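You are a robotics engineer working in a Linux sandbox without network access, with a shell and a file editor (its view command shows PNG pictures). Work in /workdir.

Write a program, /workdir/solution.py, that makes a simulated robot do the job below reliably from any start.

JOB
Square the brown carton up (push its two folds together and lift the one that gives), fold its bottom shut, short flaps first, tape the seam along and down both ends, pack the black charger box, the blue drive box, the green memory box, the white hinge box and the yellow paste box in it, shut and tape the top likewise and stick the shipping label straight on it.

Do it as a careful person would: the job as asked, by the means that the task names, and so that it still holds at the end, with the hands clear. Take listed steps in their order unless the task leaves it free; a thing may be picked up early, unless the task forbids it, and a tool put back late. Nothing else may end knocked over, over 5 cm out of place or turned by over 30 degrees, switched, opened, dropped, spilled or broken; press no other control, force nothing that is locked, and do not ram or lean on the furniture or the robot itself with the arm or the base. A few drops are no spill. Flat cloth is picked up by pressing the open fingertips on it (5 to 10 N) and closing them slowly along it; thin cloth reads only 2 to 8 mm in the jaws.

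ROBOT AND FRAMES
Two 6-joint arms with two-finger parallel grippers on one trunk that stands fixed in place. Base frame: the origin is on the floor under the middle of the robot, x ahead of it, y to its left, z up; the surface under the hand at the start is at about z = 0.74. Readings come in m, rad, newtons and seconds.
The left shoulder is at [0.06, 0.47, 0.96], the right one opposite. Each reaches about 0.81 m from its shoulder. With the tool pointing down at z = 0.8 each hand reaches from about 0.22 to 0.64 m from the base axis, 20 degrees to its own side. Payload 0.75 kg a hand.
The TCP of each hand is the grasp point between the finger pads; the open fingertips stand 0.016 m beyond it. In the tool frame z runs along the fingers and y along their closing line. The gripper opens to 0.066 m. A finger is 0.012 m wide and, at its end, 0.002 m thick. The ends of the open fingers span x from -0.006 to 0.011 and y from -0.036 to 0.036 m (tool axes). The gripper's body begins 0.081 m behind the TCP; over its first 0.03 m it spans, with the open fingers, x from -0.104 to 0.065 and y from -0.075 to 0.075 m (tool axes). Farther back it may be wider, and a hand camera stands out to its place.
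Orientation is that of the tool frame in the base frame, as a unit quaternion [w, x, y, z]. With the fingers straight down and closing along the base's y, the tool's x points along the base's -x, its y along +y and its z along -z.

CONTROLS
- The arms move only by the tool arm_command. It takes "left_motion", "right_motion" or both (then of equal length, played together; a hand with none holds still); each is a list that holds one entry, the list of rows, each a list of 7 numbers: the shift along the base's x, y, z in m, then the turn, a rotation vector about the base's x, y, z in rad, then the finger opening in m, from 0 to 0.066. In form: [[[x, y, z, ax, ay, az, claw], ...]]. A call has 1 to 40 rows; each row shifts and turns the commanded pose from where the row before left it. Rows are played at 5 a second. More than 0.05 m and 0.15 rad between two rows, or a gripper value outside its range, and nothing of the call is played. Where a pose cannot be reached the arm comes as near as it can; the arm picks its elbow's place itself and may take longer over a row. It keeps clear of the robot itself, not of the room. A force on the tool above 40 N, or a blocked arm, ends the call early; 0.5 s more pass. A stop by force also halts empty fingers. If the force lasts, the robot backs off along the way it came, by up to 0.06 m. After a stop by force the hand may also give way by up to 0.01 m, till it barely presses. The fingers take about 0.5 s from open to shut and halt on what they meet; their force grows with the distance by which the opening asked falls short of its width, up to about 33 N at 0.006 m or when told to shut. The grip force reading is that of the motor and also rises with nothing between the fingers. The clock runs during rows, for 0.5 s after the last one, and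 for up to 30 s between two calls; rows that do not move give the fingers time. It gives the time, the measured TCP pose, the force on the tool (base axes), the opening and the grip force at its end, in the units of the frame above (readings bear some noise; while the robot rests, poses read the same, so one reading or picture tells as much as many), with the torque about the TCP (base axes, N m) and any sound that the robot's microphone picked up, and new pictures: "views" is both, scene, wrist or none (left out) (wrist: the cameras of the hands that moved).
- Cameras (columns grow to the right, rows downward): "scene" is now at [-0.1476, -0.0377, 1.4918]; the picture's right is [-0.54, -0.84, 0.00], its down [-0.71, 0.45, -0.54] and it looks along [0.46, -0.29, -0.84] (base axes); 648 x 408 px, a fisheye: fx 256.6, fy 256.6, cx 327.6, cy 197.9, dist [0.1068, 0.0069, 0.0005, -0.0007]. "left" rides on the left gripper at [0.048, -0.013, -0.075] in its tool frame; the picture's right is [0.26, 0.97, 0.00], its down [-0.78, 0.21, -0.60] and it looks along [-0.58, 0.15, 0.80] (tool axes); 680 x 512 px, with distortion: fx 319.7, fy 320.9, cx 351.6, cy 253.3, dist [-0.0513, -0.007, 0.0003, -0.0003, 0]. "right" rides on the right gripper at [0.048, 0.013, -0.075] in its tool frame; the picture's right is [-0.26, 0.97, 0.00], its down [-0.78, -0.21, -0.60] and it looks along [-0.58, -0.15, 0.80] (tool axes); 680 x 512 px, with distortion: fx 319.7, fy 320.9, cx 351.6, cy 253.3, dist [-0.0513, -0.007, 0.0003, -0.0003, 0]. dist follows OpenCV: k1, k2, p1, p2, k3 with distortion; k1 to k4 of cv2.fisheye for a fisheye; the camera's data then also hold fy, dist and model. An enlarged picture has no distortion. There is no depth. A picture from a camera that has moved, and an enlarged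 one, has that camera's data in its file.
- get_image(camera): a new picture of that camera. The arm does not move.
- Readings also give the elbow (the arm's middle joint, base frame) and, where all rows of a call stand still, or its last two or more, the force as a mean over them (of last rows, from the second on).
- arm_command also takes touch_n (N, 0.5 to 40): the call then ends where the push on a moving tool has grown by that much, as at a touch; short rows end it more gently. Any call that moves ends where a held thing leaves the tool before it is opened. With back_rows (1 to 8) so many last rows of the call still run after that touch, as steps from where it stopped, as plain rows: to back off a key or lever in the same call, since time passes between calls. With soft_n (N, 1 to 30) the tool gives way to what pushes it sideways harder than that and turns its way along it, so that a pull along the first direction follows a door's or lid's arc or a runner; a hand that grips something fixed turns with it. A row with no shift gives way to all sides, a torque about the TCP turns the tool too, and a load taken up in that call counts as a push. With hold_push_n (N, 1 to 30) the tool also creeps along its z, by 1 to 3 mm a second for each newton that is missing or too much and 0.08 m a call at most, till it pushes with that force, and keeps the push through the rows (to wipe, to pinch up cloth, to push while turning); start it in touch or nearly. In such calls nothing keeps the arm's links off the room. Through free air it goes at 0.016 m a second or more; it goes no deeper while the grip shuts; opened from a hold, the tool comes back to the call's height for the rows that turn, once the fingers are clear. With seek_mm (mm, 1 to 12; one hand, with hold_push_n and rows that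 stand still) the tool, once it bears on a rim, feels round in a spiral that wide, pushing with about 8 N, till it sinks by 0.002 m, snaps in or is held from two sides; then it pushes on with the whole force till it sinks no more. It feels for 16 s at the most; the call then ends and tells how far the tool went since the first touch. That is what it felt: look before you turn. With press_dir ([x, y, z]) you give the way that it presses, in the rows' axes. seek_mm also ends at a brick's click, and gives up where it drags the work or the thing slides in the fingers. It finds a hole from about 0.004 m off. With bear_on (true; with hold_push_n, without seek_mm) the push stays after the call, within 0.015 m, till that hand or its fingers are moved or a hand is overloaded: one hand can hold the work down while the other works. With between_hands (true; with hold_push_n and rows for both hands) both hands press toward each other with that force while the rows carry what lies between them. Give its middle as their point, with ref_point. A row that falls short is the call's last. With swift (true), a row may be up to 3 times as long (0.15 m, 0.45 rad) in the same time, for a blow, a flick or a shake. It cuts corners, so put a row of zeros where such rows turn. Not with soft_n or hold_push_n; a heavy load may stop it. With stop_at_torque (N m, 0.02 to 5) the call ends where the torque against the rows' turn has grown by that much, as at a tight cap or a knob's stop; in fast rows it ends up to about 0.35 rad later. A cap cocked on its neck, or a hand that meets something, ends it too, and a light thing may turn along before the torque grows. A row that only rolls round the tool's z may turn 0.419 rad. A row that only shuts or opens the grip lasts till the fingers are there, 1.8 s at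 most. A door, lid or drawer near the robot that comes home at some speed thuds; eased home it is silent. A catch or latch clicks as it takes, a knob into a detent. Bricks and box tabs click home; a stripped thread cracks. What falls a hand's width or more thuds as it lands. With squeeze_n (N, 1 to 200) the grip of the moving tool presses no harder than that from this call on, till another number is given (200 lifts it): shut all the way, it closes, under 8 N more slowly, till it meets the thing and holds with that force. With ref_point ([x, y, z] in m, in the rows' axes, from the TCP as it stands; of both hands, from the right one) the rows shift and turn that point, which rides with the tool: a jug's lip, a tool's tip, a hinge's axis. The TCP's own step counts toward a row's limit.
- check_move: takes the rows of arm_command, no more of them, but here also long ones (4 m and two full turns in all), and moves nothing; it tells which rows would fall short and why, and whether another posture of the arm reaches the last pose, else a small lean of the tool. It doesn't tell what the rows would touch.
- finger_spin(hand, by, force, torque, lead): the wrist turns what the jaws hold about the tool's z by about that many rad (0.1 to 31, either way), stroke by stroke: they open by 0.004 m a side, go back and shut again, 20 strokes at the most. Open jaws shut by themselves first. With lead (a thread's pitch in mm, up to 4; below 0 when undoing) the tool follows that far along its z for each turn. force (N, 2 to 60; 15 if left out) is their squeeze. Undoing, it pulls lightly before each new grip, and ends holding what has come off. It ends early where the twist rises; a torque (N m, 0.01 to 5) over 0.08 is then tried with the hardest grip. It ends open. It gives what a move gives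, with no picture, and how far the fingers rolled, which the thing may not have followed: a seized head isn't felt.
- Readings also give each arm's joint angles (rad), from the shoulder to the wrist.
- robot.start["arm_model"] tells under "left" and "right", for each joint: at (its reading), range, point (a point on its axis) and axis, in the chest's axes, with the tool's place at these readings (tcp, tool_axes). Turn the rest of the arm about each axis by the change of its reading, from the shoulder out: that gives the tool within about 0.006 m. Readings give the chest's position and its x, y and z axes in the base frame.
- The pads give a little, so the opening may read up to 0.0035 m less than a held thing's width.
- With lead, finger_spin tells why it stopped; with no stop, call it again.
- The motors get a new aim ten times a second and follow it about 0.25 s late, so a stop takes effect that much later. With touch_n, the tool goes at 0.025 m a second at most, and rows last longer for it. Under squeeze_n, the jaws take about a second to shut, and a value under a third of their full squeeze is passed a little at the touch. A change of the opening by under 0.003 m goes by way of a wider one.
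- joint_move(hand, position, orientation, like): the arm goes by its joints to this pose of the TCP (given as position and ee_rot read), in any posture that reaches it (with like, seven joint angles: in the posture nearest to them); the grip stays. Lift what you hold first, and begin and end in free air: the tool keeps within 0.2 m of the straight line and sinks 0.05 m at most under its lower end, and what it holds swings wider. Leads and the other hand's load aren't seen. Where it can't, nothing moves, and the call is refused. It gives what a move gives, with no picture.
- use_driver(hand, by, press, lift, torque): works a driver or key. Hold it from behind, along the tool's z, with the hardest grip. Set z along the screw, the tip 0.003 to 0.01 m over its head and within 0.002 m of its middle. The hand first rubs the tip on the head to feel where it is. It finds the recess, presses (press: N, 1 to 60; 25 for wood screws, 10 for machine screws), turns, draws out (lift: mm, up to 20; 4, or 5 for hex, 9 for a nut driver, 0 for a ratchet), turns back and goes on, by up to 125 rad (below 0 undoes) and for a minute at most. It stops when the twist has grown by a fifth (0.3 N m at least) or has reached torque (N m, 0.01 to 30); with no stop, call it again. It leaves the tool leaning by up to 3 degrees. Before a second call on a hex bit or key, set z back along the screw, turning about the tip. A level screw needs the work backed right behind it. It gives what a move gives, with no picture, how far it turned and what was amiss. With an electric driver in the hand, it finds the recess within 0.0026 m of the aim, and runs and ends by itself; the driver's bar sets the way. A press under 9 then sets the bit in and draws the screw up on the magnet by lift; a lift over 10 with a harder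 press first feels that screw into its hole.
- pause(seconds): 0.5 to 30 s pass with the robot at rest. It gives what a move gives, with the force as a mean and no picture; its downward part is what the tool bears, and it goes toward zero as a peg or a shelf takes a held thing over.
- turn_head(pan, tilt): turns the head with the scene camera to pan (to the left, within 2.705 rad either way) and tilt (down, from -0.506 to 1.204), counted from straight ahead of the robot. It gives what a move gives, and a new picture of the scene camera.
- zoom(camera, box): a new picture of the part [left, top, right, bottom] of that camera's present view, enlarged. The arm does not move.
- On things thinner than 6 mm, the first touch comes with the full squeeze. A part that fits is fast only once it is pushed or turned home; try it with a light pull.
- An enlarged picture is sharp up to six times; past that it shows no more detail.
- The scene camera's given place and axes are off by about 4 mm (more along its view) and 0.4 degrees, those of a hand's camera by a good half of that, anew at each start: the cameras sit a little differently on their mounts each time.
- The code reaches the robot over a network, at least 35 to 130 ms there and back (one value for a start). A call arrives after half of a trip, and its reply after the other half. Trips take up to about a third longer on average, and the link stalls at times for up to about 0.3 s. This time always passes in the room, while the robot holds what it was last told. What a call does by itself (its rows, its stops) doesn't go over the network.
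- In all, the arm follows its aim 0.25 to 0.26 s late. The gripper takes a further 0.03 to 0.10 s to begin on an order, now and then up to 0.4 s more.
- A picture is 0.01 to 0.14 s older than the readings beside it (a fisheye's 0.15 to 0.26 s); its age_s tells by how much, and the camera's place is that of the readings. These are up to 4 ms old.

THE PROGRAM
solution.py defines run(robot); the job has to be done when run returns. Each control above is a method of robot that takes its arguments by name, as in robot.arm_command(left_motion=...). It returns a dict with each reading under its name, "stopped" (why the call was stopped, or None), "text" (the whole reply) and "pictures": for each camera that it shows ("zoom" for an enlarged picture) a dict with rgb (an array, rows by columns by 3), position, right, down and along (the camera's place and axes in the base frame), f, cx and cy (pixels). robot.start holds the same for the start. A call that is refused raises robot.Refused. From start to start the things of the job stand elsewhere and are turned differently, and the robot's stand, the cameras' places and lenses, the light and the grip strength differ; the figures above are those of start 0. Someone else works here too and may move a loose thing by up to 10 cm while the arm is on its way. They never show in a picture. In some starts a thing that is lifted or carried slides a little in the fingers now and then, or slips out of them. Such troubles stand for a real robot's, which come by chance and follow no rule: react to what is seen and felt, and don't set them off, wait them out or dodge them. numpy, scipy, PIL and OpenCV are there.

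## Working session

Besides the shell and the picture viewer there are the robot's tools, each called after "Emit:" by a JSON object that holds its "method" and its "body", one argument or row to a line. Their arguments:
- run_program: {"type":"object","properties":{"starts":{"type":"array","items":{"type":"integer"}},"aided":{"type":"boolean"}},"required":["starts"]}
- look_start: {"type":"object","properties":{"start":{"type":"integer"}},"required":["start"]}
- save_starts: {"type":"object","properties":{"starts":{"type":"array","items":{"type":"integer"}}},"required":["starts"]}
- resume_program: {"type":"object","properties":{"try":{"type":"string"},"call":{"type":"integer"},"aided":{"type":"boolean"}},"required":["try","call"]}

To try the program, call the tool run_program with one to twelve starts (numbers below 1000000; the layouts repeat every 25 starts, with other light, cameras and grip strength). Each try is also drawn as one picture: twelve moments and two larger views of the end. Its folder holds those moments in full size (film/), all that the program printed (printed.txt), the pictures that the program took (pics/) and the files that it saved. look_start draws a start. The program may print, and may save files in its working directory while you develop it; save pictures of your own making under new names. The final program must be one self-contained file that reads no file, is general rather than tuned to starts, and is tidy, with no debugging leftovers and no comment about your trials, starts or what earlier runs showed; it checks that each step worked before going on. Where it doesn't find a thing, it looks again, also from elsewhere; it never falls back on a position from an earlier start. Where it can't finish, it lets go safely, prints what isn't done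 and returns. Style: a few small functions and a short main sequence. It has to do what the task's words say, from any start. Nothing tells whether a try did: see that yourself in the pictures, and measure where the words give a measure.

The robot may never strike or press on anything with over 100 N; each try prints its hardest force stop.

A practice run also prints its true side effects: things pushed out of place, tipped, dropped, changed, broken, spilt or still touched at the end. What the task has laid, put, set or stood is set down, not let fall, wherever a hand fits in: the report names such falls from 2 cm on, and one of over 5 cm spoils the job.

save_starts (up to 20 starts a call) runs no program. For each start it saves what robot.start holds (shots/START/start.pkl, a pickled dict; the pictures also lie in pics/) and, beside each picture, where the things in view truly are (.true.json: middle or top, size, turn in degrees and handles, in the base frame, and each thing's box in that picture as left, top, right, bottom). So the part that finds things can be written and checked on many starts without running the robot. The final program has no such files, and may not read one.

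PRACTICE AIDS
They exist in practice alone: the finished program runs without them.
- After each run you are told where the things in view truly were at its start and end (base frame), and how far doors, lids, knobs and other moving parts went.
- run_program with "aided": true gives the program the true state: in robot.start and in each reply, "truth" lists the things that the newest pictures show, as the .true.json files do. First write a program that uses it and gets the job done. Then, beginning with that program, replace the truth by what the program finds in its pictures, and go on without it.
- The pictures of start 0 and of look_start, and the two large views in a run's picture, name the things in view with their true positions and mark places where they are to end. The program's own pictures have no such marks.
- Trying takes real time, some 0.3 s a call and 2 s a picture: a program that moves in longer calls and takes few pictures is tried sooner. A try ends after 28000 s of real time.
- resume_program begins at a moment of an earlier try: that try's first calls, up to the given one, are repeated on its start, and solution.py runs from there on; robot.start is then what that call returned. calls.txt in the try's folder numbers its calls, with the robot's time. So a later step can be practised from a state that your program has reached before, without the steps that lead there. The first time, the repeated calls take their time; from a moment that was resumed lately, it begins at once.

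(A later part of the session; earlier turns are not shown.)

```bash
cd /workdir; cat src/70_tape.py src/90_main.py
```

```text
# ---------------------------------------------------------------- taping

# The tool's pose on the lying gun's handle, and how far the gun then droops till its handle rests on the gripper.
GUN_GRASP = fingertips([-0.062, -0.015, 0.002], aim(-Z, -Y))
DROOP = 42 * DEG
GUN_HOLD = pose([-0.0625, -0.014, 0.007], turn([5.3 * DEG, -DROOP, -1 * DEG]) @ GUN_GRASP[:3, :3])
# How far the gun twists between the pads per N m that pries them.
PRYING = 5 * DEG
WALL, TOP = BODY[1] + ROLLER_RADIUS, CARD + ROLLER_RADIUS
# A stroke of the roller in the lid's frame: its push, its way through the air, and the stops that it rolls through.
# A place is y, z and the gun's lean in degrees. The stops lie so close that the tape spans a stretch where it does not take.
Stroke = collections.namedtuple("Stroke", "push way stops")
UP_THE_END = Stroke(5.5 * Y, [(-0.19, -0.02, 30), (-0.16, -0.036, 38)], [(-WALL, -0.04, 38), (-WALL, -0.006, 38)])
ONTO_THE_TOP = Stroke(-9 * Z, [(-WALL - 0.003, 0.016, 36), (-0.133, 0.032, 30), (-0.106, 0.03, 12)], [(-0.106, TOP, 8), (-0.07, TOP, 4)])
ALONG = Stroke(-9 * Z, [], [(y, TOP, -8 - 130 * y) for y in np.linspace(-0.057, 0.116, 6)])
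DOWN_THE_END = Stroke(-5.5 * Y, [(0.118, TOP + 0.005, -26), (0.13, TOP + 0.005, -44), (0.145, 0.012, -56)],
                      [(WALL, -0.011, -60), (WALL, -0.045, -60)])
CUT = [(0.144, -0.045, -57), (0.148, -0.056, -46), (0.17, -0.052, -28), (0.185, 0.06, -28)]


def gun_pose(lid, y, z, lean):
    """The gun's frame with its roller over the seam, a little beyond its line as the gun slips only toward the robot."""
    return lid @ pose([0.003, y, z], turn(lean * DEG * X) @ np.c_[-Z, -Y, -X]) @ pose(-ROLLER)


def take_hold(arm, hold):
    """Note that the hand has the gun, with the tool at this pose in the gun's frame."""
    arm.hold = hold
    arm.carry(place(inverse(hold), GUN_OUTLINE), hold[2, :3], GUN_WEIGHT, place(inverse(hold), ROLL), place(inverse(hold), ROLLER))


def plan_gun_grasp(rig):
    grasp = rig.world["tape gun"].frame @ GUN_GRASP
    run = lambda twist: [shifted(grasp, up * Z) @ level(0, 0, 0, twist * DEG) for up in (0.1, 0, 0.22)]
    return rig.plan(rig.right, run, 0.045, touch=("tape gun", "table"), twist=(0, 4, -4, 8, -8))


def take_gun(rig):
    """It is lifted with a light grip, so that it droops. It belongs where it is taken from, unless it came there by slipping out."""
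    locate(rig, "tape gun")
    arm, gun, plans = rig.right, rig.world["tape gun"], approach(rig, "tape gun", [plan_gun_grasp(rig)])
    rig.play(plans, np.s_[1:2], speed=0.1, rest=2, gently=True)
    rig.grip(arm, 0, squeeze=22)
    if abs(arm.width - 0.02) > 0.006:
        raise Failed("the tape gun's handle is not between the fingers")
    take_hold(arm, GUN_HOLD)
    if gun.returned and not gun.at_home:
        gun.home = gun.frame
    rig.gun, gun.returned = rig.world.pop("tape gun"), False
    rig.play(plans, np.s_[2:], speed=0.1, rest=3)
    rig.grip(arm, 0)


def plan_gun_return(rig, home):
    """The gun's head is set on the table, which turns it level between the fingers."""
    arm, foot = rig.right, ROLLER * [1, 0, 0] + 0.01 * X
    grips = np.linspace(GUN_HOLD[:3, 3], GUN_GRASP[:3, 3] + 0.002 * Z, 7) + (arm.hold - GUN_HOLD)[:3, 3] * [1, 1, 0]

    def run(twist, aside):
        lowered = [home @ level(0, aside, 0, twist * DEG) @ pose(foot + turn(droop * Y) @ (grip - foot), GUN_GRASP[:3, :3])
                   for droop, grip in zip(np.linspace(DROOP, 0, 7), grips)]
        return [shifted(lowered[0], 0.06 * Z)] + lowered

    arm.carried, outline = arm.carried[:0], arm.carried
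    with rig.supposing({"tape gun": None}):
        plan = rig.plan(arm, run, 0.022, touch=("table",), twist=(0, 5, -5, 10, -10, 15, -15), aside=(0, -0.012))
    arm.carried = outline
    return plan


def put_gun_back(rig):
    """Lay the gun where it belongs, and see that it lies there."""
    arm, gun = rig.right, rig.gun
    if not len(arm.carried):
        take_gun(rig)
    if arm.holds:
        plan = plan_gun_return(rig, gun.home)
        rig.enter(plan)
        with contextlib.suppress(Failed):
            rig.play([plan], np.s_[1:], speed=0.06, rest=2)
    lose(rig, arm, "tape gun", gun, arm.hold if arm.pose[2, 3] > TABLE + 0.05 else GUN_GRASP)
    rig.grip(arm, 0.045)
    rig.move({arm: [shifted(arm.goal, 0.12 * Z)]})
    park(rig, *rig.arms)
    locate(rig, "tape gun")
    gun.returned = gun.at_home
    if not gun.returned:
        raise Failed("the tape gun does not lie where it belongs")


def plan_over(rig, arm, carton, run, opening, **options):
    """A plan for work on the shut carton with the gun off the table."""
    with rig.supposing({"carton": carton.but(flaps=CARD), "tape gun": None}):
        return rig.plan(arm, run, opening, touch=("carton",), **options)


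def plan_roller(rig, carton, way, push=0 * Z, offset=0 * Z, **options):
    def aim_for(stop):
        gun, force = gun_pose(carton.lid @ pose(offset), *stop), carton.lid[:3, :3] @ push
        tool = gun @ rig.right.hold
        roller, roll = place(gun, [ROLLER, ROLL]) - tool[:3, 3]
        prying = (np.cross(roller, force) + np.cross(roll, GUN_WEIGHT * Z)) @ tool[:3, 2]
        return Aim(tool @ level(0, 0, 0, PRYING * prying), None, force)

    return plan_over(rig, rig.right, carton, lambda: map(aim_for, way), 0.022, beside=parked(rig.left), **options)


def places_of(*strokes):
    return [each for stroke in strokes for each in stroke.way + stroke.stops]


def plan_hold_shut(rig, carton, beside):
    """The left hand's open fingers come down on both long flaps."""
    lid = carton.lid

    def run(tilt, along):
        at = lambda up, force: Aim(lid @ fingertips([0, along, up], slanted(tilt, -Y, X)), None, -force * Z)
        return [at(0.085, 0), at(0.05, 0), at(0.03, 6), at(0.005, 23), at(0.005, 0), at(0.06, 0)]

    return plan_over(rig, rig.left, carton, run, OPEN, beside=beside, tilt=(45, 38, 52), along=(0.06, 0.08))


def plan_hold_down(rig, carton, beside):
    """The left hand's shut fingers bear on the far flap, beside the gun's way."""
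    lid = carton.lid

    def run(tilt, swing, across, along, roll):
        toward = heading((swing - 90) * DEG)
        axes = slanted(tilt, toward, np.cross(Z, toward)) @ turn(roll * DEG * Z)
        at = lambda up, force: Aim(lid @ fingertips([across, along, up], axes), None, -force * Z)
        return [at(0.05, 0), at(0.006, 0), at(0.005, 26), at(0.005, 0), at(0.05, 0)]

    return plan_over(rig, rig.left, carton, run, 0.0, beside=beside, tilt=(45, 35, 55), swing=(-30, -15, -45, -60, 0),
                     across=(0.055, 0.065, 0.075), along=(0.06, 0.08, 0.1), roll=(0, 90, -90))


def plan_taping(rig, carton):
    first, second = places_of(UP_THE_END, ONTO_THE_TOP), places_of(ALONG, DOWN_THE_END) + CUT
    yield plan_roller(rig, carton, first + second)
    yield plan_hold_shut(rig, carton, plan_roller(rig, carton, first))
    yield plan_hold_down(rig, carton, plan_roller(rig, carton, second))


def plan_gun_work(rig, carton):
    """All that the arms do to take the gun, tape the carton and lay the gun back."""
    with rig.supposing({"carton": carton}):
        grasp = plan_gun_grasp(rig)
    yield grasp
    take_hold(rig.right, GUN_HOLD)
    plans = list(plan_taping(rig, carton))
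    with rig.supposing({"carton": carton.but(flaps=CARD)}):
        plans.append(plan_gun_return(rig, rig.world["tape gun"].frame))
    rig.right.carry()
    yield from plans


def plan_closing(rig, carton):
    """All that the arms do to shut and tape the upper flaps."""
    return itertools.chain(plan_long_flaps(rig, carton), plan_short_flaps(rig, carton), plan_gun_work(rig, carton))


def roll(rig, carton, way, push=0 * Z, offset=0 * Z):
    """Take the roller along a way while the left hand braces the carton against it; tell whether tape was heard to run."""
    plan = plan_roller(rig, carton, way, push, offset, onward=True)
    if plan.score < -0.1:
        raise Failed("the tape gun cannot follow the seam")
    brace = Aim(push=rig.left.push * Z - 0.7 * push[1] * carton.lid[:3, 1])
    rig.heard = ""
    rig.move({rig.right: plan.run, rig.left: [brace] * len(way)}, speed=0.035 if push.any() else 0.06, spin=0.4)
    probe(rig, carton)
    return "rip" in rig.heard


def sunk(arm, push):
    """How far the roller has gone beyond its aim, as a shift in the axes in which its push is given."""
    return unit(push) * np.clip(place(arm.pose - arm.goal, arm.contact) @ unit(arm.push), 0, 0.005)


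def land(rig, carton, stroke, stop):
    """Set the roller on at a stop, harder and deeper and then to either side, till the tape takes.

    Gives the push and the offset with which to roll on."""
    clear = -0.007 * unit(stroke.push)
    for aside in np.outer((0, 0.007, -0.007), X):
        roll(rig, carton, [stop], offset=aside + clear)
        locate(rig, "carton")
        if stroke is not UP_THE_END:
            find_hold(rig, 3.5 * DEG)
        roll(rig, carton, [stop], offset=aside + clear / 2)
        offset = aside
        for share in (1, 1.2, 1.4, 1.6):
            taken = roll(rig, carton, [stop], share * stroke.push, offset)
            offset = offset + sunk(rig.right, stroke.push)
            if taken:
                return (share + 0.1) * stroke.push, offset
        roll(rig, carton, [stop], offset=aside + clear)
    note("no rip at", stop)
    return 1.3 * stroke.push, 0 * Z


def lay_tape(rig, carton, stroke):
    """Roll through a stroke's stops, and land anew wherever the tape has not come along."""
    if stroke.way:
        roll(rig, carton, stroke.way)
    push, offset = land(rig, carton, stroke, stroke.stops[0])
    for stop in stroke.stops[1:]:
        if roll(rig, carton, [stop], push, offset):
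            offset = offset + sunk(rig.right, push)
        else:
            push, offset = land(rig, carton, stroke, stop)


def lay_strip(rig, carton):
    """Roll one strip up the right end wall, along the seam and down the left end wall, and cut it."""
    first, shut, _ = plan_taping(rig, carton)
    first, shut = approach(rig, "carton", [first, shut], close=False)
    find_hold(rig, 0.8 * DEG)
    rig.play([shut], np.s_[1:4], speed=0.05, rest=2)
    carton.flaps = CARD
    lay_tape(rig, carton, UP_THE_END)
    lay_tape(rig, carton, ONTO_THE_TOP)
    roll(rig, carton, ONTO_THE_TOP.stops[-1:], offset=0.005 * Z)
    rig.play([shut], np.s_[4:], speed=0.1)
    down = plan_hold_down(rig, carton, plan_roller(rig, carton, places_of(ALONG, DOWN_THE_END) + CUT, onward=True))
    rig.enter(down)
    rig.play([down], np.s_[1:3], speed=0.05)
    lay_tape(rig, carton, ALONG)
    lay_tape(rig, carton, DOWN_THE_END)
    roll(rig, carton, CUT)
    rig.play([down], np.s_[3:], speed=0.1)


def seam_views(rig, carton):
    """Pictures of the top by the head, and of each end wall by a hand."""
    yield rig.survey(carton.corners)
    for arm in rig.arms:
        wall = place(carton.lid, [0, arm.side * BODY[1], -0.01])
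        square = wrap(bearing(-arm.side * carton.lid[:3, 1]) - bearing(wall - arm.shoulder)) / DEG
        plan = plan_lookout(rig, arm, wall, square + np.array([0, -20, 20, -40, 40]))
        if sound([plan]):
            yield glance(rig, plan)


def bare_places(carton, views):
    """Those places along the seam, and down to 3 cm on the end walls, that are no more orange than the card beside them."""
    places = np.array([[0, y, CARD] for y in np.linspace(-0.11, 0.11, 12)]
                      + [[0, side * BODY[1], -depth] for side in (-1, 1) for depth in (0.015, 0.031)])
    normals = np.where(places[:, 2:] > 0, Z, np.sign(places) * Y) @ carton.lid[:3, :3].T
    across = place(carton.lid, places[:, None] + np.outer((-0.036, -0.012, 0.012, 0.036), X))
    orange = np.full(len(places), np.nan)
    for view in views:
        _, red, yellow = np.einsum("pkt,k->tp", view.tones_at(view.pixels(across)), [-0.5, 0.5, 0.5, -0.5])
        faced = (unit(view.eye - across[:, 1]) * normals).sum(1) > 0.25
        orange = np.fmax(orange, np.where(faced, red + np.maximum(yellow, 0) / 2, np.nan))
    note("orange", np.round(orange * 100))
    return places[orange < 0.1]


def tape_seam(rig, carton):
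    make_ready(rig, carton, plan_gun_work)
    try:
        take_gun(rig)
        locate(rig, "carton")
        lay_strip(rig, carton)
    except Failed:
        carton.flaps = AJAR
        back_off(rig)
        raise
    finally:
        if "tape gun" not in rig.world:
            persist(rig, put_gun_back)
    locate(rig, "carton")
    views = list(seam_views(rig, carton))
    keep("tape", dict(carton=carton, views=[pack_view(v) for v in views]))
    if len(bare_places(carton, views)):
        raise Failed("the tape has a gap or a short end")


# ---------------------------------------------------------------- the job

def turn_bottom_up(rig, carton):
    move_carton(rig, carton, 1, work_spots(), plan_closing)


def lay_down(rig, carton):
    move_carton(rig, carton, 2, spots_near(level(0.4, -0.22, TABLE, 10 * DEG), (0.08, 0.12, 20 * DEG), (9, 9, 5)), plan_tumble)


def stand_up(rig, carton):
    move_carton(rig, carton, 3, packing_spots(rig), plan_packing)


def slide_to_work(rig, carton):
    move_carton(rig, carton, 3, work_spots(), plan_closing)


def back_off(rig):
    """Stop pressing and lift the hands; draw the empty ones back and park them."""
    busy = [arm for arm in rig.arms if np.abs(arm.joints - PARKED).max() > 0.2]
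    for arm in busy:
        rig.sync(arm)
    for arm in busy:
        if len(arm.carried):
            rig.move({arm: [shifted(arm.goal, 0.1 * Z)]}, speed=0.08)
        else:
            rig.grip(arm, min(OPEN, max(arm.width, arm.opening) + 0.012))
            rig.move({arm: [shifted(arm.goal @ pose(-0.03 * Z), 0.03 * Z)]}, speed=0.08)
    park(rig, *(arm for arm in busy if not len(arm.carried)))


def persist(rig, step, *arguments, tries=4):
    """Do a step, and after trouble back off and try it again."""
    for left in reversed(range(tries)):
        try:
            return step(rig, *arguments)
        except Failed as trouble:
            note("TROUBLE", trouble)
            if not left:
                raise
            with contextlib.suppress(Failed):
                back_off(rig)


def steps():
    """The job's steps in order: what each does, and how."""
    def shutting(side):
        return [(f"fold the {side} short flaps", fold_short_flaps), (f"fold the {side} long flaps", fold_long_flaps),
                (f"tape the {side}", tape_seam)]

    packing = [(what, functools.partial(step, name=name)) for name in BOXES for what, step in
               [(f"pack the {name}", pack_box), (f"push the {name} to its end", push_to_end)][:1 + (name in ENDS)]]
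    return [("square the carton up", square_up), ("turn it bottom up", turn_bottom_up), *shutting("bottom"),
            ("lay it down", lay_down), ("stand it up", stand_up), *packing, ("slide it out", slide_to_work),
            *shutting("top"), ("stick the label on", stick_label), ("rub the label on", rub_label)]


def let_go(rig):
    """Lower what the hands still hold on to what lies under it, open them and park them."""
    for arm in rig.arms:
        with contextlib.suppress(Failed):
            for _ in range(4 * bool(len(arm.carried))):
                rig.move({arm: [shifted(arm.goal, -rig.room(place(arm.goal, arm.carried)).min() * Z)]}, speed=0.05)
        arm.carry()
    with contextlib.suppress(Failed):
        back_off(rig)


def run(robot):
    rig, to_do = Rig(robot), steps()
    try:
        persist(rig, calibrate)
        persist(rig, scan)
        while to_do:
            persist(rig, lambda rig: to_do[0][1](rig, rig.world["carton"]))
            to_do.pop(0)
        print("The carton is packed, taped and labelled.")
    except Exception as trouble:
        let_go(rig)
        print(f"Stopped, as {trouble}. Not done: {', '.join(what for what, _ in to_do)}.")
```

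```bash
cd /workdir; cat src/50_finding.py; cat src/40_things.py
```

```text
# ---------------------------------------------------------------- finding things

def spots_round(middle, reach):
    """Points on a fine grid in a level disc."""
    spots = lattice(middle - [reach, reach, 0], middle + [reach, reach, 0], [int(reach / 0.0035)] * 2 + [1])
    return spots[np.linalg.norm(spots - middle, axis=1) < reach]


def sure(seen):
    return seen.share > 0.3 and seen.score > 0.04


def bare_table(view):
    """Where the panorama shows wood or card, shiny patches included, and where it shows something else."""
    brown = tinted(view.tones, *TINTS["brown"]) > 0.5
    smooth = np.linalg.norm(np.gradient(view.tones, axis=(0, 1)), axis=(0, 3)) < 0.04
    patches, count = ndimage.label(smooth)
    wood = brown | smooth & (ndimage.mean(brown, patches, np.arange(count + 1)) > 0.6)[patches]
    other = ndimage.binary_opening(~wood & np.isfinite(view.tones[..., 0]), np.ones((7, 7)))
    other = ndimage.binary_fill_holes(np.pad(other, ((0, 1), (0, 0)), constant_values=True))[:-1]
    return wood & ~other, other


def stands_free(view, box, frame):
    """How much bare table shows round a box."""
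    rim = place(frame, lattice(-box.half - [0.012, 0.012, 0], box.half + [0.012, 0.012, 0], (12, 8, 1)))
    bare = tinted(tones_of(view, rim[~Solid(frame, box.half + 0.004).hides(view.eye, rim)]), *TINTS["brown"])
    return np.nansum(bare) / (np.isfinite(bare).sum() + 1)


def scan_for(rig, view, name, thing, tint, mark, middle, reach, yaw):
    """Find a thing in the panorama, at those spots round a middle that have its colour at a mark."""
    spots, wood = spots_round(np.r_[middle[:2], thing.frame[2, 3]], reach), bare_table(view)[0]
    near = lambda found, size: view.sample(spots[None] + mark, cv2.blur(np.float32(found), (int(size / GRAIN),) * 2))[0]
    likely = (near(tinted(view.tones, *TINTS[tint]) > 0.5, 0.06) > 0.08) & (near(wood, 0.12) > 0.15)
    worth = lambda seen: seen.score * (stands_free(view, thing, seen.frame) ** 2 if name in BOXES else 1)
    best = max(thing.look.search([view], spots[likely], (-yaw, yaw), 10 if name in BOXES else 4) if likely.any() else [], key=worth, default=None)
    note("scan", name, best and best.score, best and best.share)
    thing.frame, rig.world[name] = best.frame if best else shifted(thing.frame, middle * [1, 1, 0]), thing
    return bool(best) and sure(best)


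def map_clutter(rig, view):
    """Note the table's edges, the wall on its right, and all on it that is neither bare wood nor a thing of the job.

    What hides the table to its far end is a board that leans back; all else is low."""
    wood, other, grid = (part[::6, ::6] for part in (*bare_table(view), TABLE_GRID))
    right = np.argmax(wood[:45].mean(0) > 0.25)
    front = np.argmax(wood[:, right:90].mean(1) > 0.15)
    other[:front + 2], other[:, :right + 4] = False, False
    other &= ~ndimage.binary_dilation(np.isnan(view.tones[::6, ::6, 0]))
    hiding = other & np.logical_and.accumulate(~wood[::-1])[::-1]
    boards = np.logical_or.accumulate(ndimage.binary_propagation(hiding, np.ones((1, 3)), other))
    rig.zone = np.array([grid[front, right, :2], [0.75, 0.6]])
    slopes = 6 * GRAIN * np.tan(62 * DEG) * ndimage.grey_closing(np.cumsum(boards, 0), (1, 9))
    rig.world["clutter"] = Clutter(np.maximum(0.035 * other, slopes))
    rig.world["wall"] = Solid(pose([0.5, grid[0, right, 1] - 0.61, 1]), [1, 0.5, 1])


def scan(rig):
    """Find the flat carton, and round it all else that the job needs."""
    view, carton = rig.panorama(), Carton(pose(TABLE * Z), lean=FLAT)
    doubtful = [] if scan_for(rig, view, "carton", carton, "brown", 0 * Z, np.array([0.41, -0.15, 0]), 0.24, 0.7) else ["carton"]
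    middle = carton.frame[:3, 3]
    wanted = [("label feeder", new_feeder(), "white", LABEL_SEAT, middle + 0.2 * Y, 0.35, 1.1),
              ("tape gun", Gun(), "red", ROLL + 0.024 * Z, middle - 0.4 * Y, 0.25, 0.9)]
    wanted += [(name, new_box(name), name.split()[0], BOXES[name][2] / 2 * Z, middle, 0.47, np.pi / 2)
               for name in sorted(BOXES, key=lambda name: name.startswith(("black", "white")))]
    for name, thing, *hints in wanted:
        doubtful += [] if scan_for(rig, view, name, thing, *hints) else [name]
        view.hide(thing.corners)
    map_clutter(rig, view)
    for name in doubtful:
        locate(rig, name)


def screened(rig, view, thing):
    """A picture with those things of the job blanked out that stand nearer to its camera than this one."""
    distance = lambda thing: np.linalg.norm((thing.corners.mean(0) - view.eye)[:2])
    for name in ("carton", "label feeder", "tape gun", *BOXES):
        other = rig.world.get(name, thing)
        if distance(other) < distance(thing) and view.shows(other.corners, -900).all():
            view.hide(other.corners)
    return view


def plan_lookout(rig, arm, point, swings):
    """The hand's camera looks at a point from a way off."""
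    def run(swing, tilt, distance):
        toward = heading(bearing(point - arm.shoulder) + swing * DEG)
        axes = slanted(tilt, toward, np.cross(Z, toward))
        return [pose(point - axes @ place(arm.seat, [0, -0.15 * distance, distance]), axes)]

    return rig.plan(arm, run, OPEN, swing=swings, tilt=(-10, 10, -25, 25), distance=(0.26, 0.32, 0.38))


def glance(rig, plan):
    """A picture from where a plan begins; the arm then goes back."""
    before = plan.arm.plan, plan.arm.opening
    rig.enter(plan)
    view = rig.look(plan.arm)
    rig.travel(plan.arm, *before)
    return view


def outlooks(rig, thing, hands):
    """More and more pictures of a thing: of these hands, of the head and other hands, and then from elsewhere."""
    middle, corners = thing.corners.mean(0), thing.corners
    views = [screened(rig, rig.look(arm), thing) for arm in hands if arm.faces(middle)]
    if views:
        yield views
    views += [screened(rig, rig.look(arm), thing) for arm in rig.arms if arm not in hands and arm.faces(middle)]
    views += [screened(rig, rig.survey(np.vstack([corners, block(middle, [0.14, 0.14, 0])])), thing)]
    yield views
    for swings, arm in itertools.product(((0, 25, -25), (60, 45), (-60, -45)), rig.arms):
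        plan = plan_lookout(rig, arm, middle, swings)
        if sound([plan]) and not len(arm.carried) and not arm.push.any():
            views.append(screened(rig, glance(rig, plan), thing))
            yield views


def sight(views, thing, swing):
    """The best sighting of a thing where it was, or else round about and turned by up to a swing."""
    look, yaw = thing.look, bearing(thing.frame[:3, 0])
    best = look.settle(views, thing.frame)
    if best.share > 0.45:
        return best
    return max(best, *look.search(views, spots_round(thing.frame[:3, 3], 0.13), (yaw - swing, yaw + swing)), key=lambda seen: seen.score)


def sight_box(views, name, box):
    """The best sighting of a box; its shape is changed if it has tipped on to its side or back."""
    best, tipped = sight(views, box, np.pi / 2), new_box(name, on_its_side=box.half[2] < box.half[1])
    tipped.frame = shifted(best.frame if sure(best) else box.frame, (tipped.half[2] - box.half[2]) * Z)
    other = tipped.look.fit(views, tipped.frame, [0.008, 0.012, 0, 0, 0, 0.15]) if sure(best) else sight(views, tipped, np.pi / 2)
    if other.share > 0.42 and other.score > max(0.1, 1.17 * best.score):
        box.half, box.look, best = tipped.half, tipped.look, other
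        note("tipped", name, box.half)
    return best


def locate(rig, name, hands=()):
    """Look for a thing, note where it is, and give the change of its frame."""
    thing = rig.world[name]
    for views in outlooks(rig, thing, hands):
        best = sight_box(views, name, thing) if name in BOXES else sight(views, thing, 0.6)
        witness(rig, name, best, views)
        if sure(best) and (best.share > 0.45 or not all(view.arm for view in views)):
            change, thing.frame = best.frame @ inverse(thing.frame), best.frame
            return change
    raise Failed(f"the {name} is not to be seen")


def lose(rig, arm, name, thing, hold):
    """Note that a thing, which the hand had at this pose in the thing's frame, lies on the table under it."""
    held = arm.pose @ inverse(hold)
    thing.frame = level(*held[:2, 3], thing.frame[2, 3], bearing(held[:3, 0]))
    rig.world[name] = thing
    arm.carry()


def approach(rig, name, plans, close=True):
    """Bring the hands to a thing and look at it again, with their own cameras first if close; fit the plans to where it is."""
    corners = rig.world[name].corners
    rig.enter(*plans)
    change = locate(rig, name, [plan.arm for plan in plans] * close)
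    if np.linalg.norm(place(change, corners) - corners, axis=1).max() > 0.015:
        raise Failed(f"the {name} is no longer where it was")
    return [displaced(plan, change) for plan in plans]


def find_carton(rig, expected, former):
    """Note whether the carton is as expected, or else as it was before."""
    views = [screened(rig, rig.survey(np.vstack([expected.corners, former.corners])), expected)]
    seen = expected.look.settle(views, expected.frame)
    rig.world["carton"] = expected
    witness(rig, "carton", seen, views)
    if seen.share < 0.45:
        sightings = [(sight(views, carton, 0.6), carton) for carton in (expected, former)]
        seen, rig.world["carton"] = max(sightings, key=lambda pair: pair[0].share)
    rig.world["carton"].frame = seen.frame
    if not sure(seen):
        locate(rig, "carton")
    return rig.world["carton"] is expected


def find_lean(rig, carton):
    """Note whether the lying carton stands square, leans or is flat, and where it is."""
    views = [screened(rig, rig.survey(np.vstack([carton.but(lean=lean).corners for lean in (-30, FLAT)])), carton)]

    def leaning(lean):
        shape = carton.but(lean=lean)
        shape.frame = shape.look.fit(views, carton.frame, [0.005, 0.016, 0, 0, 0, 0.05]).frame
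        return sight(views, shape, 0.3), lean

    best = leaning(0)
    if best[0].share < 0.45:
        best = max(best, *map(leaning, (20, 40, 60, FLAT)), key=lambda pair: pair[0].score)
    carton.frame, carton.lean = best[0].frame, best[1]
    witness(rig, "carton", best[0], views)


def find_folds(rig, carton, numbers):
    """By how many degrees the upper flaps of these walls are folded."""
    way, views = 2 - carton.tumbles, [rig.survey(carton.but(flaps=FLAP).corners)]
    long_fold = np.arccos((carton.flaps - CARD) / (FLAP - CARD))

    def share(number, fold):
        flap = carton.flap(number, way, fold * DEG)
        others = [carton.wall(k) for k in range(4)] + [carton.flap(k, way, long_fold) for k in (0, 2) if k != number]
        off_hinge = lambda pairs: pairs[way * place(inverse(flap.frame), pairs[:, 0])[:, 2] > -0.025]
        return Look([(flap, "brown")] + [(other, None) for other in others], 0.008, off_hinge).judge(views, carton.frame, 0.003).share

    folds = [max(range(0, 101, 5), key=functools.partial(share, number)) for number in numbers]
    note("folds", folds, angles(rig))
    return folds


def find_hold(rig, play):
    """Note how the gun sits in the hand: it can turn on the pads, twist between them by some play, and hardly shift."""
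    arm = rig.right
    views = [rig.survey(block(place(arm.pose @ inverse(GUN_HOLD), ROLL), 0.11))]
    views[0].blind = rig.left.shades()
    gun = lambda raised: arm.pose @ pose(0 * Z, turn([0, raised, -play / 2])) @ inverse(GUN_HOLD)
    best = Gun.look.fit(views, gun(play / 4), [0.0015, 0.0007, 0.0015, 0.5 * DEG, play / 2, play], 0.004, GUN_HOLD)
    if not sure(best):
        loose = [Gun.look.fit(views, gun(raised * DEG), [0.006, 0.001, 0.006, DEG, 4 * DEG, 4 * DEG], 0.002, GUN_HOLD)
                 for raised in (0, 12, 24, 34, 42)]
        best = max([best, *filter(sure, loose)], key=lambda seen: seen.score)
    witness(rig, "held gun", best, views)
    if np.linalg.norm(gap(gun(0), best.frame)[3:]) > 16 * DEG:
        raise Failed("the tape gun has turned in the fingers")
    if best.share > 0.22:
        take_hold(arm, inverse(best.frame) @ arm.pose)


# ---------------------------------------------------------------- the things of the job

CARD, FLAP, AJAR = 0.0035, 0.091, 0.058
LENGTH, BREADTH, DEPTH = 0.24, 0.18, 0.101
BODY = np.array([BREADTH / 2 + CARD, LENGTH / 2 + CARD, DEPTH / 2])
FLAT = 88
BOXES = {"blue drive box": (0.105, 0.052, 0.022), "green memory box": (0.095, 0.042, 0.019),
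         "black charger box": (0.1, 0.055, 0.036), "white hinge box": (0.085, 0.05, 0.028),
         "yellow paste box": (0.11, 0.032, 0.022)}
# The label's half size, the feeder's with the label's free end, and where on the feeder the label lies.
LABEL, FEEDER, LABEL_SEAT = np.array([0.06, 0.0455, 0.0003]), np.array([0.071, 0.06, 0.0375]), np.array([-0.011, 0, 0.0375])
# The tape gun as it lies on its side, x from handle to roller: the middles and sizes of its parts.
ROLLER, ROLLER_RADIUS = np.array([0.141, -0.0495, 0.027]), 0.0128
ROLL, ROLL_RADIUS = np.array([0.039, 0.009, 0.027]), 0.054
HANDLE, HANDLE_HALF = np.array([-0.088, -0.016, 0.027]), np.array([0.065, 0.01, 0.016])
GUN_WEIGHT = 4.5
GUN_OUTLINE = np.vstack([ring(middle + side * 0.027 * Z, radius, count) for side in (-1, 1) for middle, radius, count in
                         ((ROLL, ROLL_RADIUS, 12), (ROLLER, ROLLER_RADIUS, 6))]
                        + [lattice(HANDLE - HANDLE_HALF, HANDLE + HANDLE_HALF, (5, 2, 2))])


def new_box(name, on_its_side=False):
    half = np.array(BOXES[name])[[0, 2, 1] if on_its_side else [0, 1, 2]] / 2
    return Solid(pose((TABLE + half[2]) * Z), half, Look([(Solid(pose(), half), name.split()[0])], 0.01))


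def new_feeder():
    parts = [(Solid(pose(LABEL_SEAT), LABEL), "white"), (Solid(pose([0.016, 0, -0.001]), [0.054, 0.059, 0.036]), "black")]
    return Solid(pose((TABLE + FEEDER[2]) * Z), FEEDER, Look(parts, 0.014))


@dataclasses.dataclass
class Carton:
    """The carton: the frame under its middle (y along it, to the left), how often it has been tumbled, how high its upper
    flaps stand, by how many degrees its end walls lean to the right while it lies, and whether its inside counts as room."""

    frame: np.ndarray
    tumbles: int = 0
    flaps: float = FLAP
    lean: float = 0.0
    short_flaps_in: bool = False
    hollow: bool = False

    def but(self, **changes):
        return dataclasses.replace(self, **changes)

    @property
    def middle(self):
        """The level frame at its middle; the first tumble brings the bottom up, the third the top."""
        return shifted(self.frame, (BODY[0], BODY[2] + FLAP, BODY[0], BODY[2] + CARD)[self.tumbles] * Z)

    @property
    def body(self):
        """The frame at its middle, with z toward its bottom."""
        return self.middle @ pose(0 * Z, turn((self.tumbles - 1) * np.pi / 2 * Y))

    @property
    def lid(self):
        """The level frame between the hinges of the upper long flaps."""
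        return shifted(self.middle, BODY[2] * Z)

    @property
    def ends(self):
        """How far the bottom flaps and the top flaps stand out."""
        return ((FLAP, FLAP), (self.flaps, FLAP), (CARD, FLAP), (CARD, self.flaps))[self.tumbles]

    @property
    def sway(self):
        """How far the leaning end walls take the upper wall from its place, in the body's frame."""
        return BREADTH * (heading(-self.lean * DEG) - X)

    @property
    def solid(self):
        bottom, top = self.ends
        return Solid(self.body @ pose((self.sway + (bottom - top) * Z) / 2), BODY + (self.sway * [1, -1, 1] + (bottom + top) * Z) / 2)

    @property
    def corners(self):
        return self.solid.corners

    @property
    def hinges(self):
        """The middles of the four folds between its walls, in the body's frame."""
        return np.array([[-BREADTH / 2, side * LENGTH / 2, 0] + upper * (BREADTH * X + self.sway)
                         for upper, side in ((0, 1), (0, -1), (1, -1), (1, 1))])

    @property
    def skin(self):
        """Points all over its walls and standing flaps, in the body's frame."""
        rim = np.linspace(self.hinges, np.roll(self.hinges, -1, 0), 8).reshape(-1, 1, 3)
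        return (rim + np.linspace(-BODY[2] - self.ends[1], BODY[2] + self.ends[0], 8)[:, None] * Z).reshape(-1, 3)

    def wall(self, number):
        """A wall in the carton's frame, with its x outward; the odd ones are the end walls."""
        begin, end = self.hinges[[number, (number + 1) % 4]]
        frame = inverse(self.frame) @ self.body @ level(*(begin + end) / 2, bearing(end - begin) - np.pi / 2)
        return Solid(frame @ pose(CARD / 2 * X), [CARD / 2, np.linalg.norm(end - begin) / 2 + CARD / 2, DEPTH / 2 - number % 2 * CARD])

    def flap(self, number, way, fold):
        """A wall's bottom flap (way 1) or top flap (way -1), folded by an angle."""
        wall = self.wall(number)
        hinge = wall.frame @ pose([-CARD / 2, 0, way * wall.half[2]], turn(-way * fold * Y))
        return Solid(hinge @ pose([CARD / 2, 0, way * FLAP / 2]), [CARD / 2, wall.half[1] - 0.006, FLAP / 2])

    @property
    def look(self):
        """Walls and flaps; flaps that stand ajar only hide."""
        parts = [(self.wall(number), "brown") for number in range(4)]
        for number, (way, out) in itertools.product(range(4), zip((1, -1), self.ends)):
            out = CARD if number % 2 and self.short_flaps_in and way == 2 - self.tumbles else out
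            parts.append((self.flap(number, way, np.arccos((out - CARD) / (FLAP - CARD))), None if CARD < out < FLAP else "brown"))
        return Look(parts, 0.022)

    def distance(self, points):
        if self.hollow:
            local = place(inverse(self.lid), points)
            sideways = (np.abs(local[..., :2]) - BODY[:2] + CARD).max(-1)
            return np.hypot(sideways, np.maximum(local[..., 2] - FLAP + 0.025, 0))
        return self.solid.distance(points)


class Gun:
    """The tape gun where it lies."""

    look = Look([(Disc(ROLL + 0.024 * Z, 0.0355), "red"), (Disc(ROLL + 0.024 * Z, ROLL_RADIUS), "orange"),
                 (Disc(ROLLER + 0.027 * Z, 0.0122), "black"), (Solid(pose(HANDLE), HANDLE_HALF - 0.001), "red")], 0.013)
    frame, home, returned = pose(TABLE * Z), pose(), True

    @property
    def at_home(self):
        astray = gap(self.home, self.frame)
        return np.linalg.norm(astray[:3]) < 0.025 and abs(astray[5]) < 22 * DEG

    @property
    def corners(self):
        return place(self.frame, GUN_OUTLINE)

    def distance(self, points):
        local = place(inverse(self.frame), points)
        rounds = [np.maximum(np.linalg.norm((local - middle)[..., :2], axis=-1) - radius, local[..., 2] - 0.06)
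                  for middle, radius in ((ROLL, ROLL_RADIUS), (ROLLER - [0.015, -0.008, 0], 0.03))]
        return np.min(rounds + [Solid(pose(HANDLE), HANDLE_HALF).distance(local)], axis=0)


class Clutter:
    """Whatever else stands on the table, from a map of its heights on every sixth point of the table's grid."""

    def __init__(self, heights):
        self.cell = 6 * GRAIN
        free = heights[..., None] <= np.arange(50) * self.cell
        self.room = (ndimage.distance_transform_edt(free) - 0.5).astype(np.float32) * self.cell

    def distance(self, points):
        cells = np.moveaxis((points - TABLE_GRID[0, 0]) / self.cell, -1, 0)
        return ndimage.map_coordinates(self.room, cells, order=1, mode="nearest")
```

```bash
cd /workdir; cat src/65_pack.py; cat dev/lg.sh; cat dev/ed.py; cat dev/e.py
```

```text
# ---------------------------------------------------------------- moving and packing the boxes

# The gripper fits between the long flaps only if it leans toward its small camera.
LEAN = 20
FLOOR = TABLE + 2 * CARD
STACK = {"black charger box": 0.0, "white hinge box": 0.036, "yellow paste box": 0.064}
ENDS = {"blue drive box": -1, "green memory box": 1}


def box_grasp(box, tilt):
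    """The tool's pose in a box's frame, with the fingers on its long sides."""
    return fingertips([0.005, 0, max(0.005, 2 * box.half[2] - 0.026) - box.half[2]], slanted(tilt, X, Y))


def jaws_for(box):
    return min(OPEN, 2 * box.half[1] + 0.02)


def inside_zone(rig, points):
    """How far points lie within the stretch of table that the job's things took up at first."""
    return np.minimum(points[..., :2] - rig.zone[0], rig.zone[1] - points[..., :2]).min(-1)


def free_places(rig, box, wanted, count=8):
    """Some free places on the table for a box's middle, well apart and the nearest first, of those that are wanted."""
    places = lattice([0.2, -0.6, box.half[2] + TABLE], [0.73, 0.5, 0], (36, 74, 1))
    places = places[wanted(places) & (inside_zone(rig, places) > 0.03)]
    places = places[rig.room(places, ["table"]) > box.half[1] + 0.02]
    places, found = places[np.argsort(np.linalg.norm(places - box.middle, axis=1))], []
    while len(places) and len(found) < count:
        found.append(places[0])
        places = places[np.linalg.norm(places - places[0], axis=1) > 0.04]
    return found


def slides_free(rig, box, goal):
    """Whether a box keeps off all else as it slides straight to a goal."""
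    rim = lattice(-box.half * [1, 1, 0], box.half * [1, 1, 0], (5, 3, 1))
    room = rig.room(place(between(box.frame, goal, 16), rim), ["table"]).min(1)
    return room[-1] > 0.009 and room.min() > min(0.009, room[0] - 0.002)


def plan_pick(rig, arm, box, tilts):
    def run(tilt, end):
        grasp = box.frame @ level(0, 0, 0, end) @ box_grasp(box, tilt)
        return [shifted(grasp, 0.075 * Z), grasp, shifted(grasp, 0.075 * Z)]

    return rig.plan(arm, run, jaws_for(box), touch=("table",), tilt=tilts, end=(0, np.pi))


def plan_inside(rig, arm, carton, opening, poses):
    """A run inside the open carton, given for a hand that points away from the robot, or the same turned about."""
    def run(way):
        return [carton.frame @ level(0, 0, 0, way) @ target for target in poses(np.cos(way))]

    with rig.supposing({"carton": carton.but(hollow=True)}):
        return rig.plan(arm, run, opening, touch=("table", "carton"), way=(0, np.pi))


def plan_stow(rig, arm, carton, name, box):
    def poses(sign):
        low = pose([0.011, 0.02 * sign * ENDS.get(name, 0), FLOOR - TABLE + STACK.get(name, 0) + box.half[2]]) @ box_grasp(box, LEAN)
        high = shifted(low, [0.003, -low[1, 3] / 2, 0.245 - low[2, 3]])
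        return [high, shifted(low, [0, 0, 0.02]), low, high]

    return plan_inside(rig, arm, carton, jaws_for(box), poses)


def drags(rig, box, wanted):
    """Steps (plans, the box afterward) that drag a box to a wanted place; the tight ones come last."""
    tight = []
    worth_while = lambda places: wanted(places) & (np.linalg.norm(places - box.middle, axis=1) > 0.015)
    for spot, arm in itertools.product(free_places(rig, box, worth_while), rig.arms):
        moved = Solid(pose(spot, box.frame[:3, :3]), box.half, box.look)
        if max(reach(arm, spot), reach(arm, box.middle)) < 0.8 and slides_free(rig, box, moved.frame):
            near_end = np.sign((arm.shoulder - box.middle) @ box.frame[:3, 0]) * X
            # The fingers bear behind its middle, so that it does not tip forward.
            behind = 0.33 * box.half[1] * unit(box.middle - spot) @ box.frame[:3, 1] * Y
            points = [inset * near_end + share * behind + box.half[2] * Z for inset, share in
                      ((0, 1), (0.015, 1), (box.half[0] - 0.018, 1), (0, 0), (-0.015, 0), (box.half[0] - 0.013, 0))]
            plan = plan_drag(rig, arm, between(box.frame, moved.frame, 2), points, min(0.024, 2 * box.half[1] - 0.016))
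            if sound([plan]):
                yield [plan], moved
            elif sound([plan], 0.04):
                tight.append(([plan], moved))
    yield from tight


def carries(rig, box, wanted, facing):
    """Steps that carry a box to a wanted place, and leave it pointing at a shoulder or half way between both."""
    for arm in rig.arms:
        for tilt in (LEAN, 8, 40) * bool(reach(arm, box.middle) < 0.73):
            take = plan_pick(rig, arm, box, (tilt,))
            for spot in free_places(rig, box, lambda places: wanted(places) & (reach(arm, places) < 0.68)) * sound([take]):
                for origin in (facing.shoulder, (facing.shoulder + arm.shoulder) / 2, arm.shoulder):
                    moved = Solid(level(*spot, bearing(spot - origin)), box.half, box.look)
                    if rig.room(moved.corners, ["table"]).min() > 0.012:
                        put = plan_pick(rig, arm, moved, (tilt,))
                        if sound([put]):
                            yield [take, put], moved


def side_steps(rig, box):
    """Drags to anywhere near."""
    for shortest in (0.02, 0.04, 0.08):
        yield from drags(rig, box, lambda places: np.linalg.norm(places - box.middle, axis=1) > shortest)


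def topples(rig, name, box):
    """Drags across a box that lies on its side, which lay it flat again."""
    for plans, moved in drags(rig, box, lambda places: np.abs((places - box.middle) @ box.frame[:3, 1]) > 0.04):
        flat = new_box(name)
        flat.frame = shifted(moved.frame, (flat.half[2] - box.half[2]) * Z)
        yield plans, flat


def move_aside(rig, name, points):
    """Take a box out of the way of these points, or to where that can be done."""
    locate(rig, name)
    box = rig.world[name]
    low = spatial.cKDTree(points[points[:, 2] < TABLE + 2 * box.half[2] + 0.02, :2])

    def last_steps(box):
        for margin, farthest in ((box.half[0] + 0.015, 0.66), (box.half[1] + 0.015, 0.74)):
            wanted = lambda places: ((low.query(places[:, :2])[0] > margin)
                                     & (np.minimum(*(reach(arm, places) for arm in rig.arms)) < farthest))
            steps = itertools.chain(drags(rig, box, wanted), *(carries(rig, box, wanted, arm) for arm in rig.arms[::-1]))
            yield from (step for step in steps if step[1].distance(points).min() > 0.01)

    with rig.supposing({name: None}):
        last_but_one = (step for step in itertools.islice(side_steps(rig, box), 5) if any(last_steps(step[1])))
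        step = next(itertools.chain(last_steps(box), last_but_one), None)
    note("aside", name, step and step[1].middle)
    if step:
        take_step(rig, name, *step)


def make_room(rig, options, plans_for):
    """The first option with room for its plans; if there is none, the boxes are taken out of the way of one."""
    boxes = [name for name in BOXES if name in rig.world]
    score, option = best_option(options, plans_for, 60 if boxes else 300)
    if score < 0.2 and boxes:
        with rig.supposing(dict.fromkeys(boxes)):
            hope, wish = best_option(options, plans_for, 300)
            points = np.vstack([plan.points for plan in plans_for(wish)]) if hope > score + 0.05 else None
        if points is not None:
            for name in boxes * 3:
                if rig.world[name].distance(points).min() < 0.007:
                    persist(rig, move_aside, name, points)
            score, option = best_option([wish] + options, plans_for)
    note("room", score)
    if option is None:
        raise Failed("the arms have no room to work")
    return option


def next_step(rig, carton, name):
    """The first step of the shortest way to get a box into the carton."""
    box = rig.world[name]
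    with rig.supposing({name: None}):
        stows = [plan for plan in (plan_stow(rig, arm, carton, name, box) for arm in rig.arms[::-1]) if sound([plan])]

        def last_steps(box):
            for stow in stows:
                if reach(stow.arm, box.middle) < 0.67:
                    take = plan_pick(rig, stow.arm, box, (LEAN,))
                    if sound([take]):
                        yield [take, stow], None

        def within(arm, distance):
            return lambda places: (reach(arm, places) < distance) & (carton.distance(places) > 0.08)

        def last_but_one(box):
            for stow in stows:
                for step in itertools.chain(drags(rig, box, within(stow.arm, 0.6)), drags(rig, box, within(stow.arm, 0.555)),
                                            carries(rig, box, within(stow.arm, 0.62), stow.arm)):
                    if any(last_steps(step[1])):
                        yield step

        def steps_nearer(box):
            for distance, arm in itertools.product((0.55, 0.58, 0.61, 0.64, 0.67, 0.7), rig.arms[::-1] * bool(stows)):
                if distance < min(reach(each, box.middle) for each in rig.arms) - 0.015:
                    yield from drags(rig, box, within(arm, distance))

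        def earlier_steps():
            tried, ways = [box.middle], [(None, box)]
            for first, there in itertools.islice(ways, 12):
                for step in itertools.chain(itertools.islice(steps_nearer(there), 8), side_steps(rig, there)):
                    if np.linalg.norm(tried - step[1].middle, axis=1).min() > 0.012:
                        if any(last_but_one(step[1])):
                            yield first or step
                        tried.append(step[1].middle)
                        ways.append((first or step, step[1]))

        if box.half[2] > box.half[1]:
            return next(topples(rig, name, box), None)
        return next(itertools.chain(last_steps(box), last_but_one(box), earlier_steps(), steps_nearer(box)), None)


def step_in_a_squeeze(rig, carton, name):
    """A step that passes close by the feeder, or else a drag for which the carton is first slid out of the way."""
    box, feeder = rig.world[name], rig.world["label feeder"]
    with rig.supposing({"label feeder": Solid(feeder.frame, feeder.half - 0.007)}):
        step = next_step(rig, carton, name)
    if step:
        return step
    with rig.supposing({name: None, "carton": carton.but(flaps=-0.09)}):
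        step = next(drags(rig, box, lambda places: np.minimum(*(reach(arm, places) for arm in rig.arms)) < 0.7), None)
    if not step:
        raise Failed(f"the {name} cannot be got hold of")
    (plan,), moved = step

    def room_left(rig, there):
        yield Sweep(min(there.distance(plan.points).min() - 0.04, there.distance(moved.corners).min() - 0.01) / 0.025, plan.points[:0])

    move_carton(rig, carton, 3, spots_near(carton.frame, (0.1, 0.26, 0), (9, 21, 1)), room_left)
    return step


def set_down(rig, box, plan):
    """A box that touches down early, or slips out on its last way down, is where it belongs."""
    arm, stowing = plan.arm, len(plan.run) > 3
    rig.enter(plan)
    if not arm.holds:
        raise Slipped("a box has slipped out")
    if stowing:
        (plan,) = approach(rig, "carton", [plan], close=False)
    try:
        if stowing:
            rig.play([plan], np.s_[1:-2], speed=0.1, rest=0)
        rig.play([plan], np.s_[-2:-1], speed=0.06, rest=2, gently=True)
    except Failed:
        if arm.holds and arm.pose[2, 3] > plan.run[-2].pose[2, 3] + 0.015:
            rig.move({arm: plan.run[:1]}, speed=0.1)
            raise
    arm.carry()
    rig.grip(arm, min(OPEN, 2 * box.half[1] + 0.011))


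def carry_box(rig, name, take, put):
    """Pick a box up and set it down; after trouble it is put back, unless it has slipped out."""
    arm, box = take.arm, rig.world[name]
    rig.play([take], np.s_[1:2], speed=0.1, rest=2, gently=True)
    rig.grip(arm, 2 * box.half[1] - 0.008)
    if abs(arm.width - 2 * box.half[1] + 0.002) > 0.0045:
        raise Failed(f"the {name} is not between the fingers")
    hold = inverse(box.frame) @ arm.goal
    arm.carry(place(inverse(arm.goal), box.corners), arm.goal[2, :3], 1.0)
    del rig.world[name]
    try:
        rig.play([take], np.s_[2:], speed=0.1)
        set_down(rig, box, put)
    except Failed:
        if arm.holds:
            set_down(rig, box, take)
        lose(rig, arm, name, box, hold)
        raise


def take_step(rig, name, plans, moved):
    """Drag or carry a box to where it is to be moved, or else into the carton."""
    box, (first,) = rig.world[name], approach(rig, name, plans[:1])
    if len(plans) == 1:
        drag(rig, [first])
    else:
        carry_box(rig, name, first, plans[1])
        rig.play(plans[1:], np.s_[-1:], speed=0.12)
    if not moved:
        snap(rig, "stowed", arm=first.arm)
        return
    rig.world[name] = moved
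    try:
        locate(rig, name, [first.arm])
    except Failed:
        rig.world[name] = box
        raise
    park(rig, first.arm)


def packing_spots(rig):
    """Square to the table, and the nearer to the right shoulder the better."""
    return sorted(spots_near(level(0.4, -0.26, TABLE, 0), (0.1, 0.14, 0), (11, 13, 1)), key=lambda spot: reach(rig.right, spot[:3, 3]))


def plan_stowing(rig, carton):
    """The right hand can work all over the open carton's floor."""
    return (plan_stow(rig, rig.right, carton, name, new_box(name)) for name in ENDS)


def pack_box(rig, carton, name):
    for _ in range(9):
        if name not in rig.world or carton.distance(rig.world[name].middle) < -0.01:
            rig.world.pop(name, None)
            return
        park(rig, *rig.arms)
        make_ready(rig, carton, plan_stowing, packing_spots(rig))
        locate(rig, name)
        take_step(rig, name, *next_step(rig, carton, name) or step_in_a_squeeze(rig, carton, name))
    raise Failed(f"the {name} does not come within reach")


def plan_push(rig, arm, carton, name):
    """One finger pushes a box on to its end wall, out of the way of the short flap."""
    def poses(sign):
        def at(along, up, roll=0):
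            side = sign * ENDS[name]
            return fingertips([0.016, side * along, FLOOR - TABLE + up], turn(side * roll * DEG * X) @ slanted(LEAN, X, Y))

        last = LENGTH / 2 - BOXES[name][1] - OPEN / 2 - 0.003
        return [at(-0.01, 0.22), at(-0.02, 0.035), at(-0.02, 0.005), at(0, 0.005), at(last, 0.005, 9), at(0, 0.01), at(0, 0.22)]

    return plan_inside(rig, arm, carton, 0.0, poses)


def push_to_end(rig, carton, name):
    arms = sorted(rig.arms[::-1], key=lambda arm: -np.abs(arm.plan - PARKED).max().round(1))
    plan = plan_push(rig, arms[0], carton, name)
    if not sound([plan]):
        park(rig, arms[0])
        plan = max(plan, plan_push(rig, arms[1], carton, name), key=lambda plan: plan.score)
    (plan,) = approach(rig, "carton", [plan], close=False)
    rig.play([plan], np.s_[1:2], speed=0.12, rest=0)
    rig.move({plan.arm: [plan.run[2], plan.run[3]._replace(opening=0.02), plan.run[4]._replace(opening=OPEN)]}, speed=0.035, rest=3)
    rig.play([plan], np.s_[5:], speed=0.12)


def plan_packing(rig, carton):
    """The carton can be packed, and be slid on afterward."""
    yield from plan_stowing(rig, carton)
    with rig.supposing(dict.fromkeys(BOXES)):
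        plans = list(plan_clasp(rig, carton, carton.frame, 0))
    yield from plans
#!/bin/bash
# lg.sh run start from to : compact log between calls
cd /workdir; awk -v a=${3:-0} -v b=${4:-9999} '{n=substr($1,2)+0} $1~/^\[[0-9]+\]/ && n>=a && n<=b' runs/$1_start$2/log.txt | grep -vE "\] (way|plan|box|CHECKPOINT|bundle|scan|snap) " | grep -E "${G:-.}" | sed -E "s/ \[[-0-9. ]{20,}\]//g; s/ r[0-9.]+ F/ F/g; s/\[ +/[/g; s/ +/ /g; s/([^0-9])0\./\1./g; s/'//g" | cut -c1-${W:-190}
import os
os.chdir('/workdir')
def sub(f,a,b,n=1):
    f='/workdir/src/'+[x for x in os.listdir('/workdir/src') if x.startswith(f)][0] if f[0].isdigit() else f
    s=open(f).read(); assert s.count(a)>=1,(f,a[:60]); assert n==0 or s.count(a)==1,('many',f,a[:60]); open(f,'w').write(s.replace(a,b))
def cut(f,a,b,new):
    """replace from marker a up to (not including) marker b; b=None: to the end"""
    f='/workdir/src/'+[x for x in os.listdir('/workdir/src') if x.startswith(f)][0] if f[0].isdigit() else f
    s=open(f).read(); i=s.index(a); j=len(s) if b is None else s.index(b,i+1); open(f,'w').write(s[:i]+new+s[j:])
def main(robot):
    rig=Rig(robot); rig.calls=0; calibrate(rig); scan(rig); rig.step=0; checkpoint(rig); job(rig)
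```

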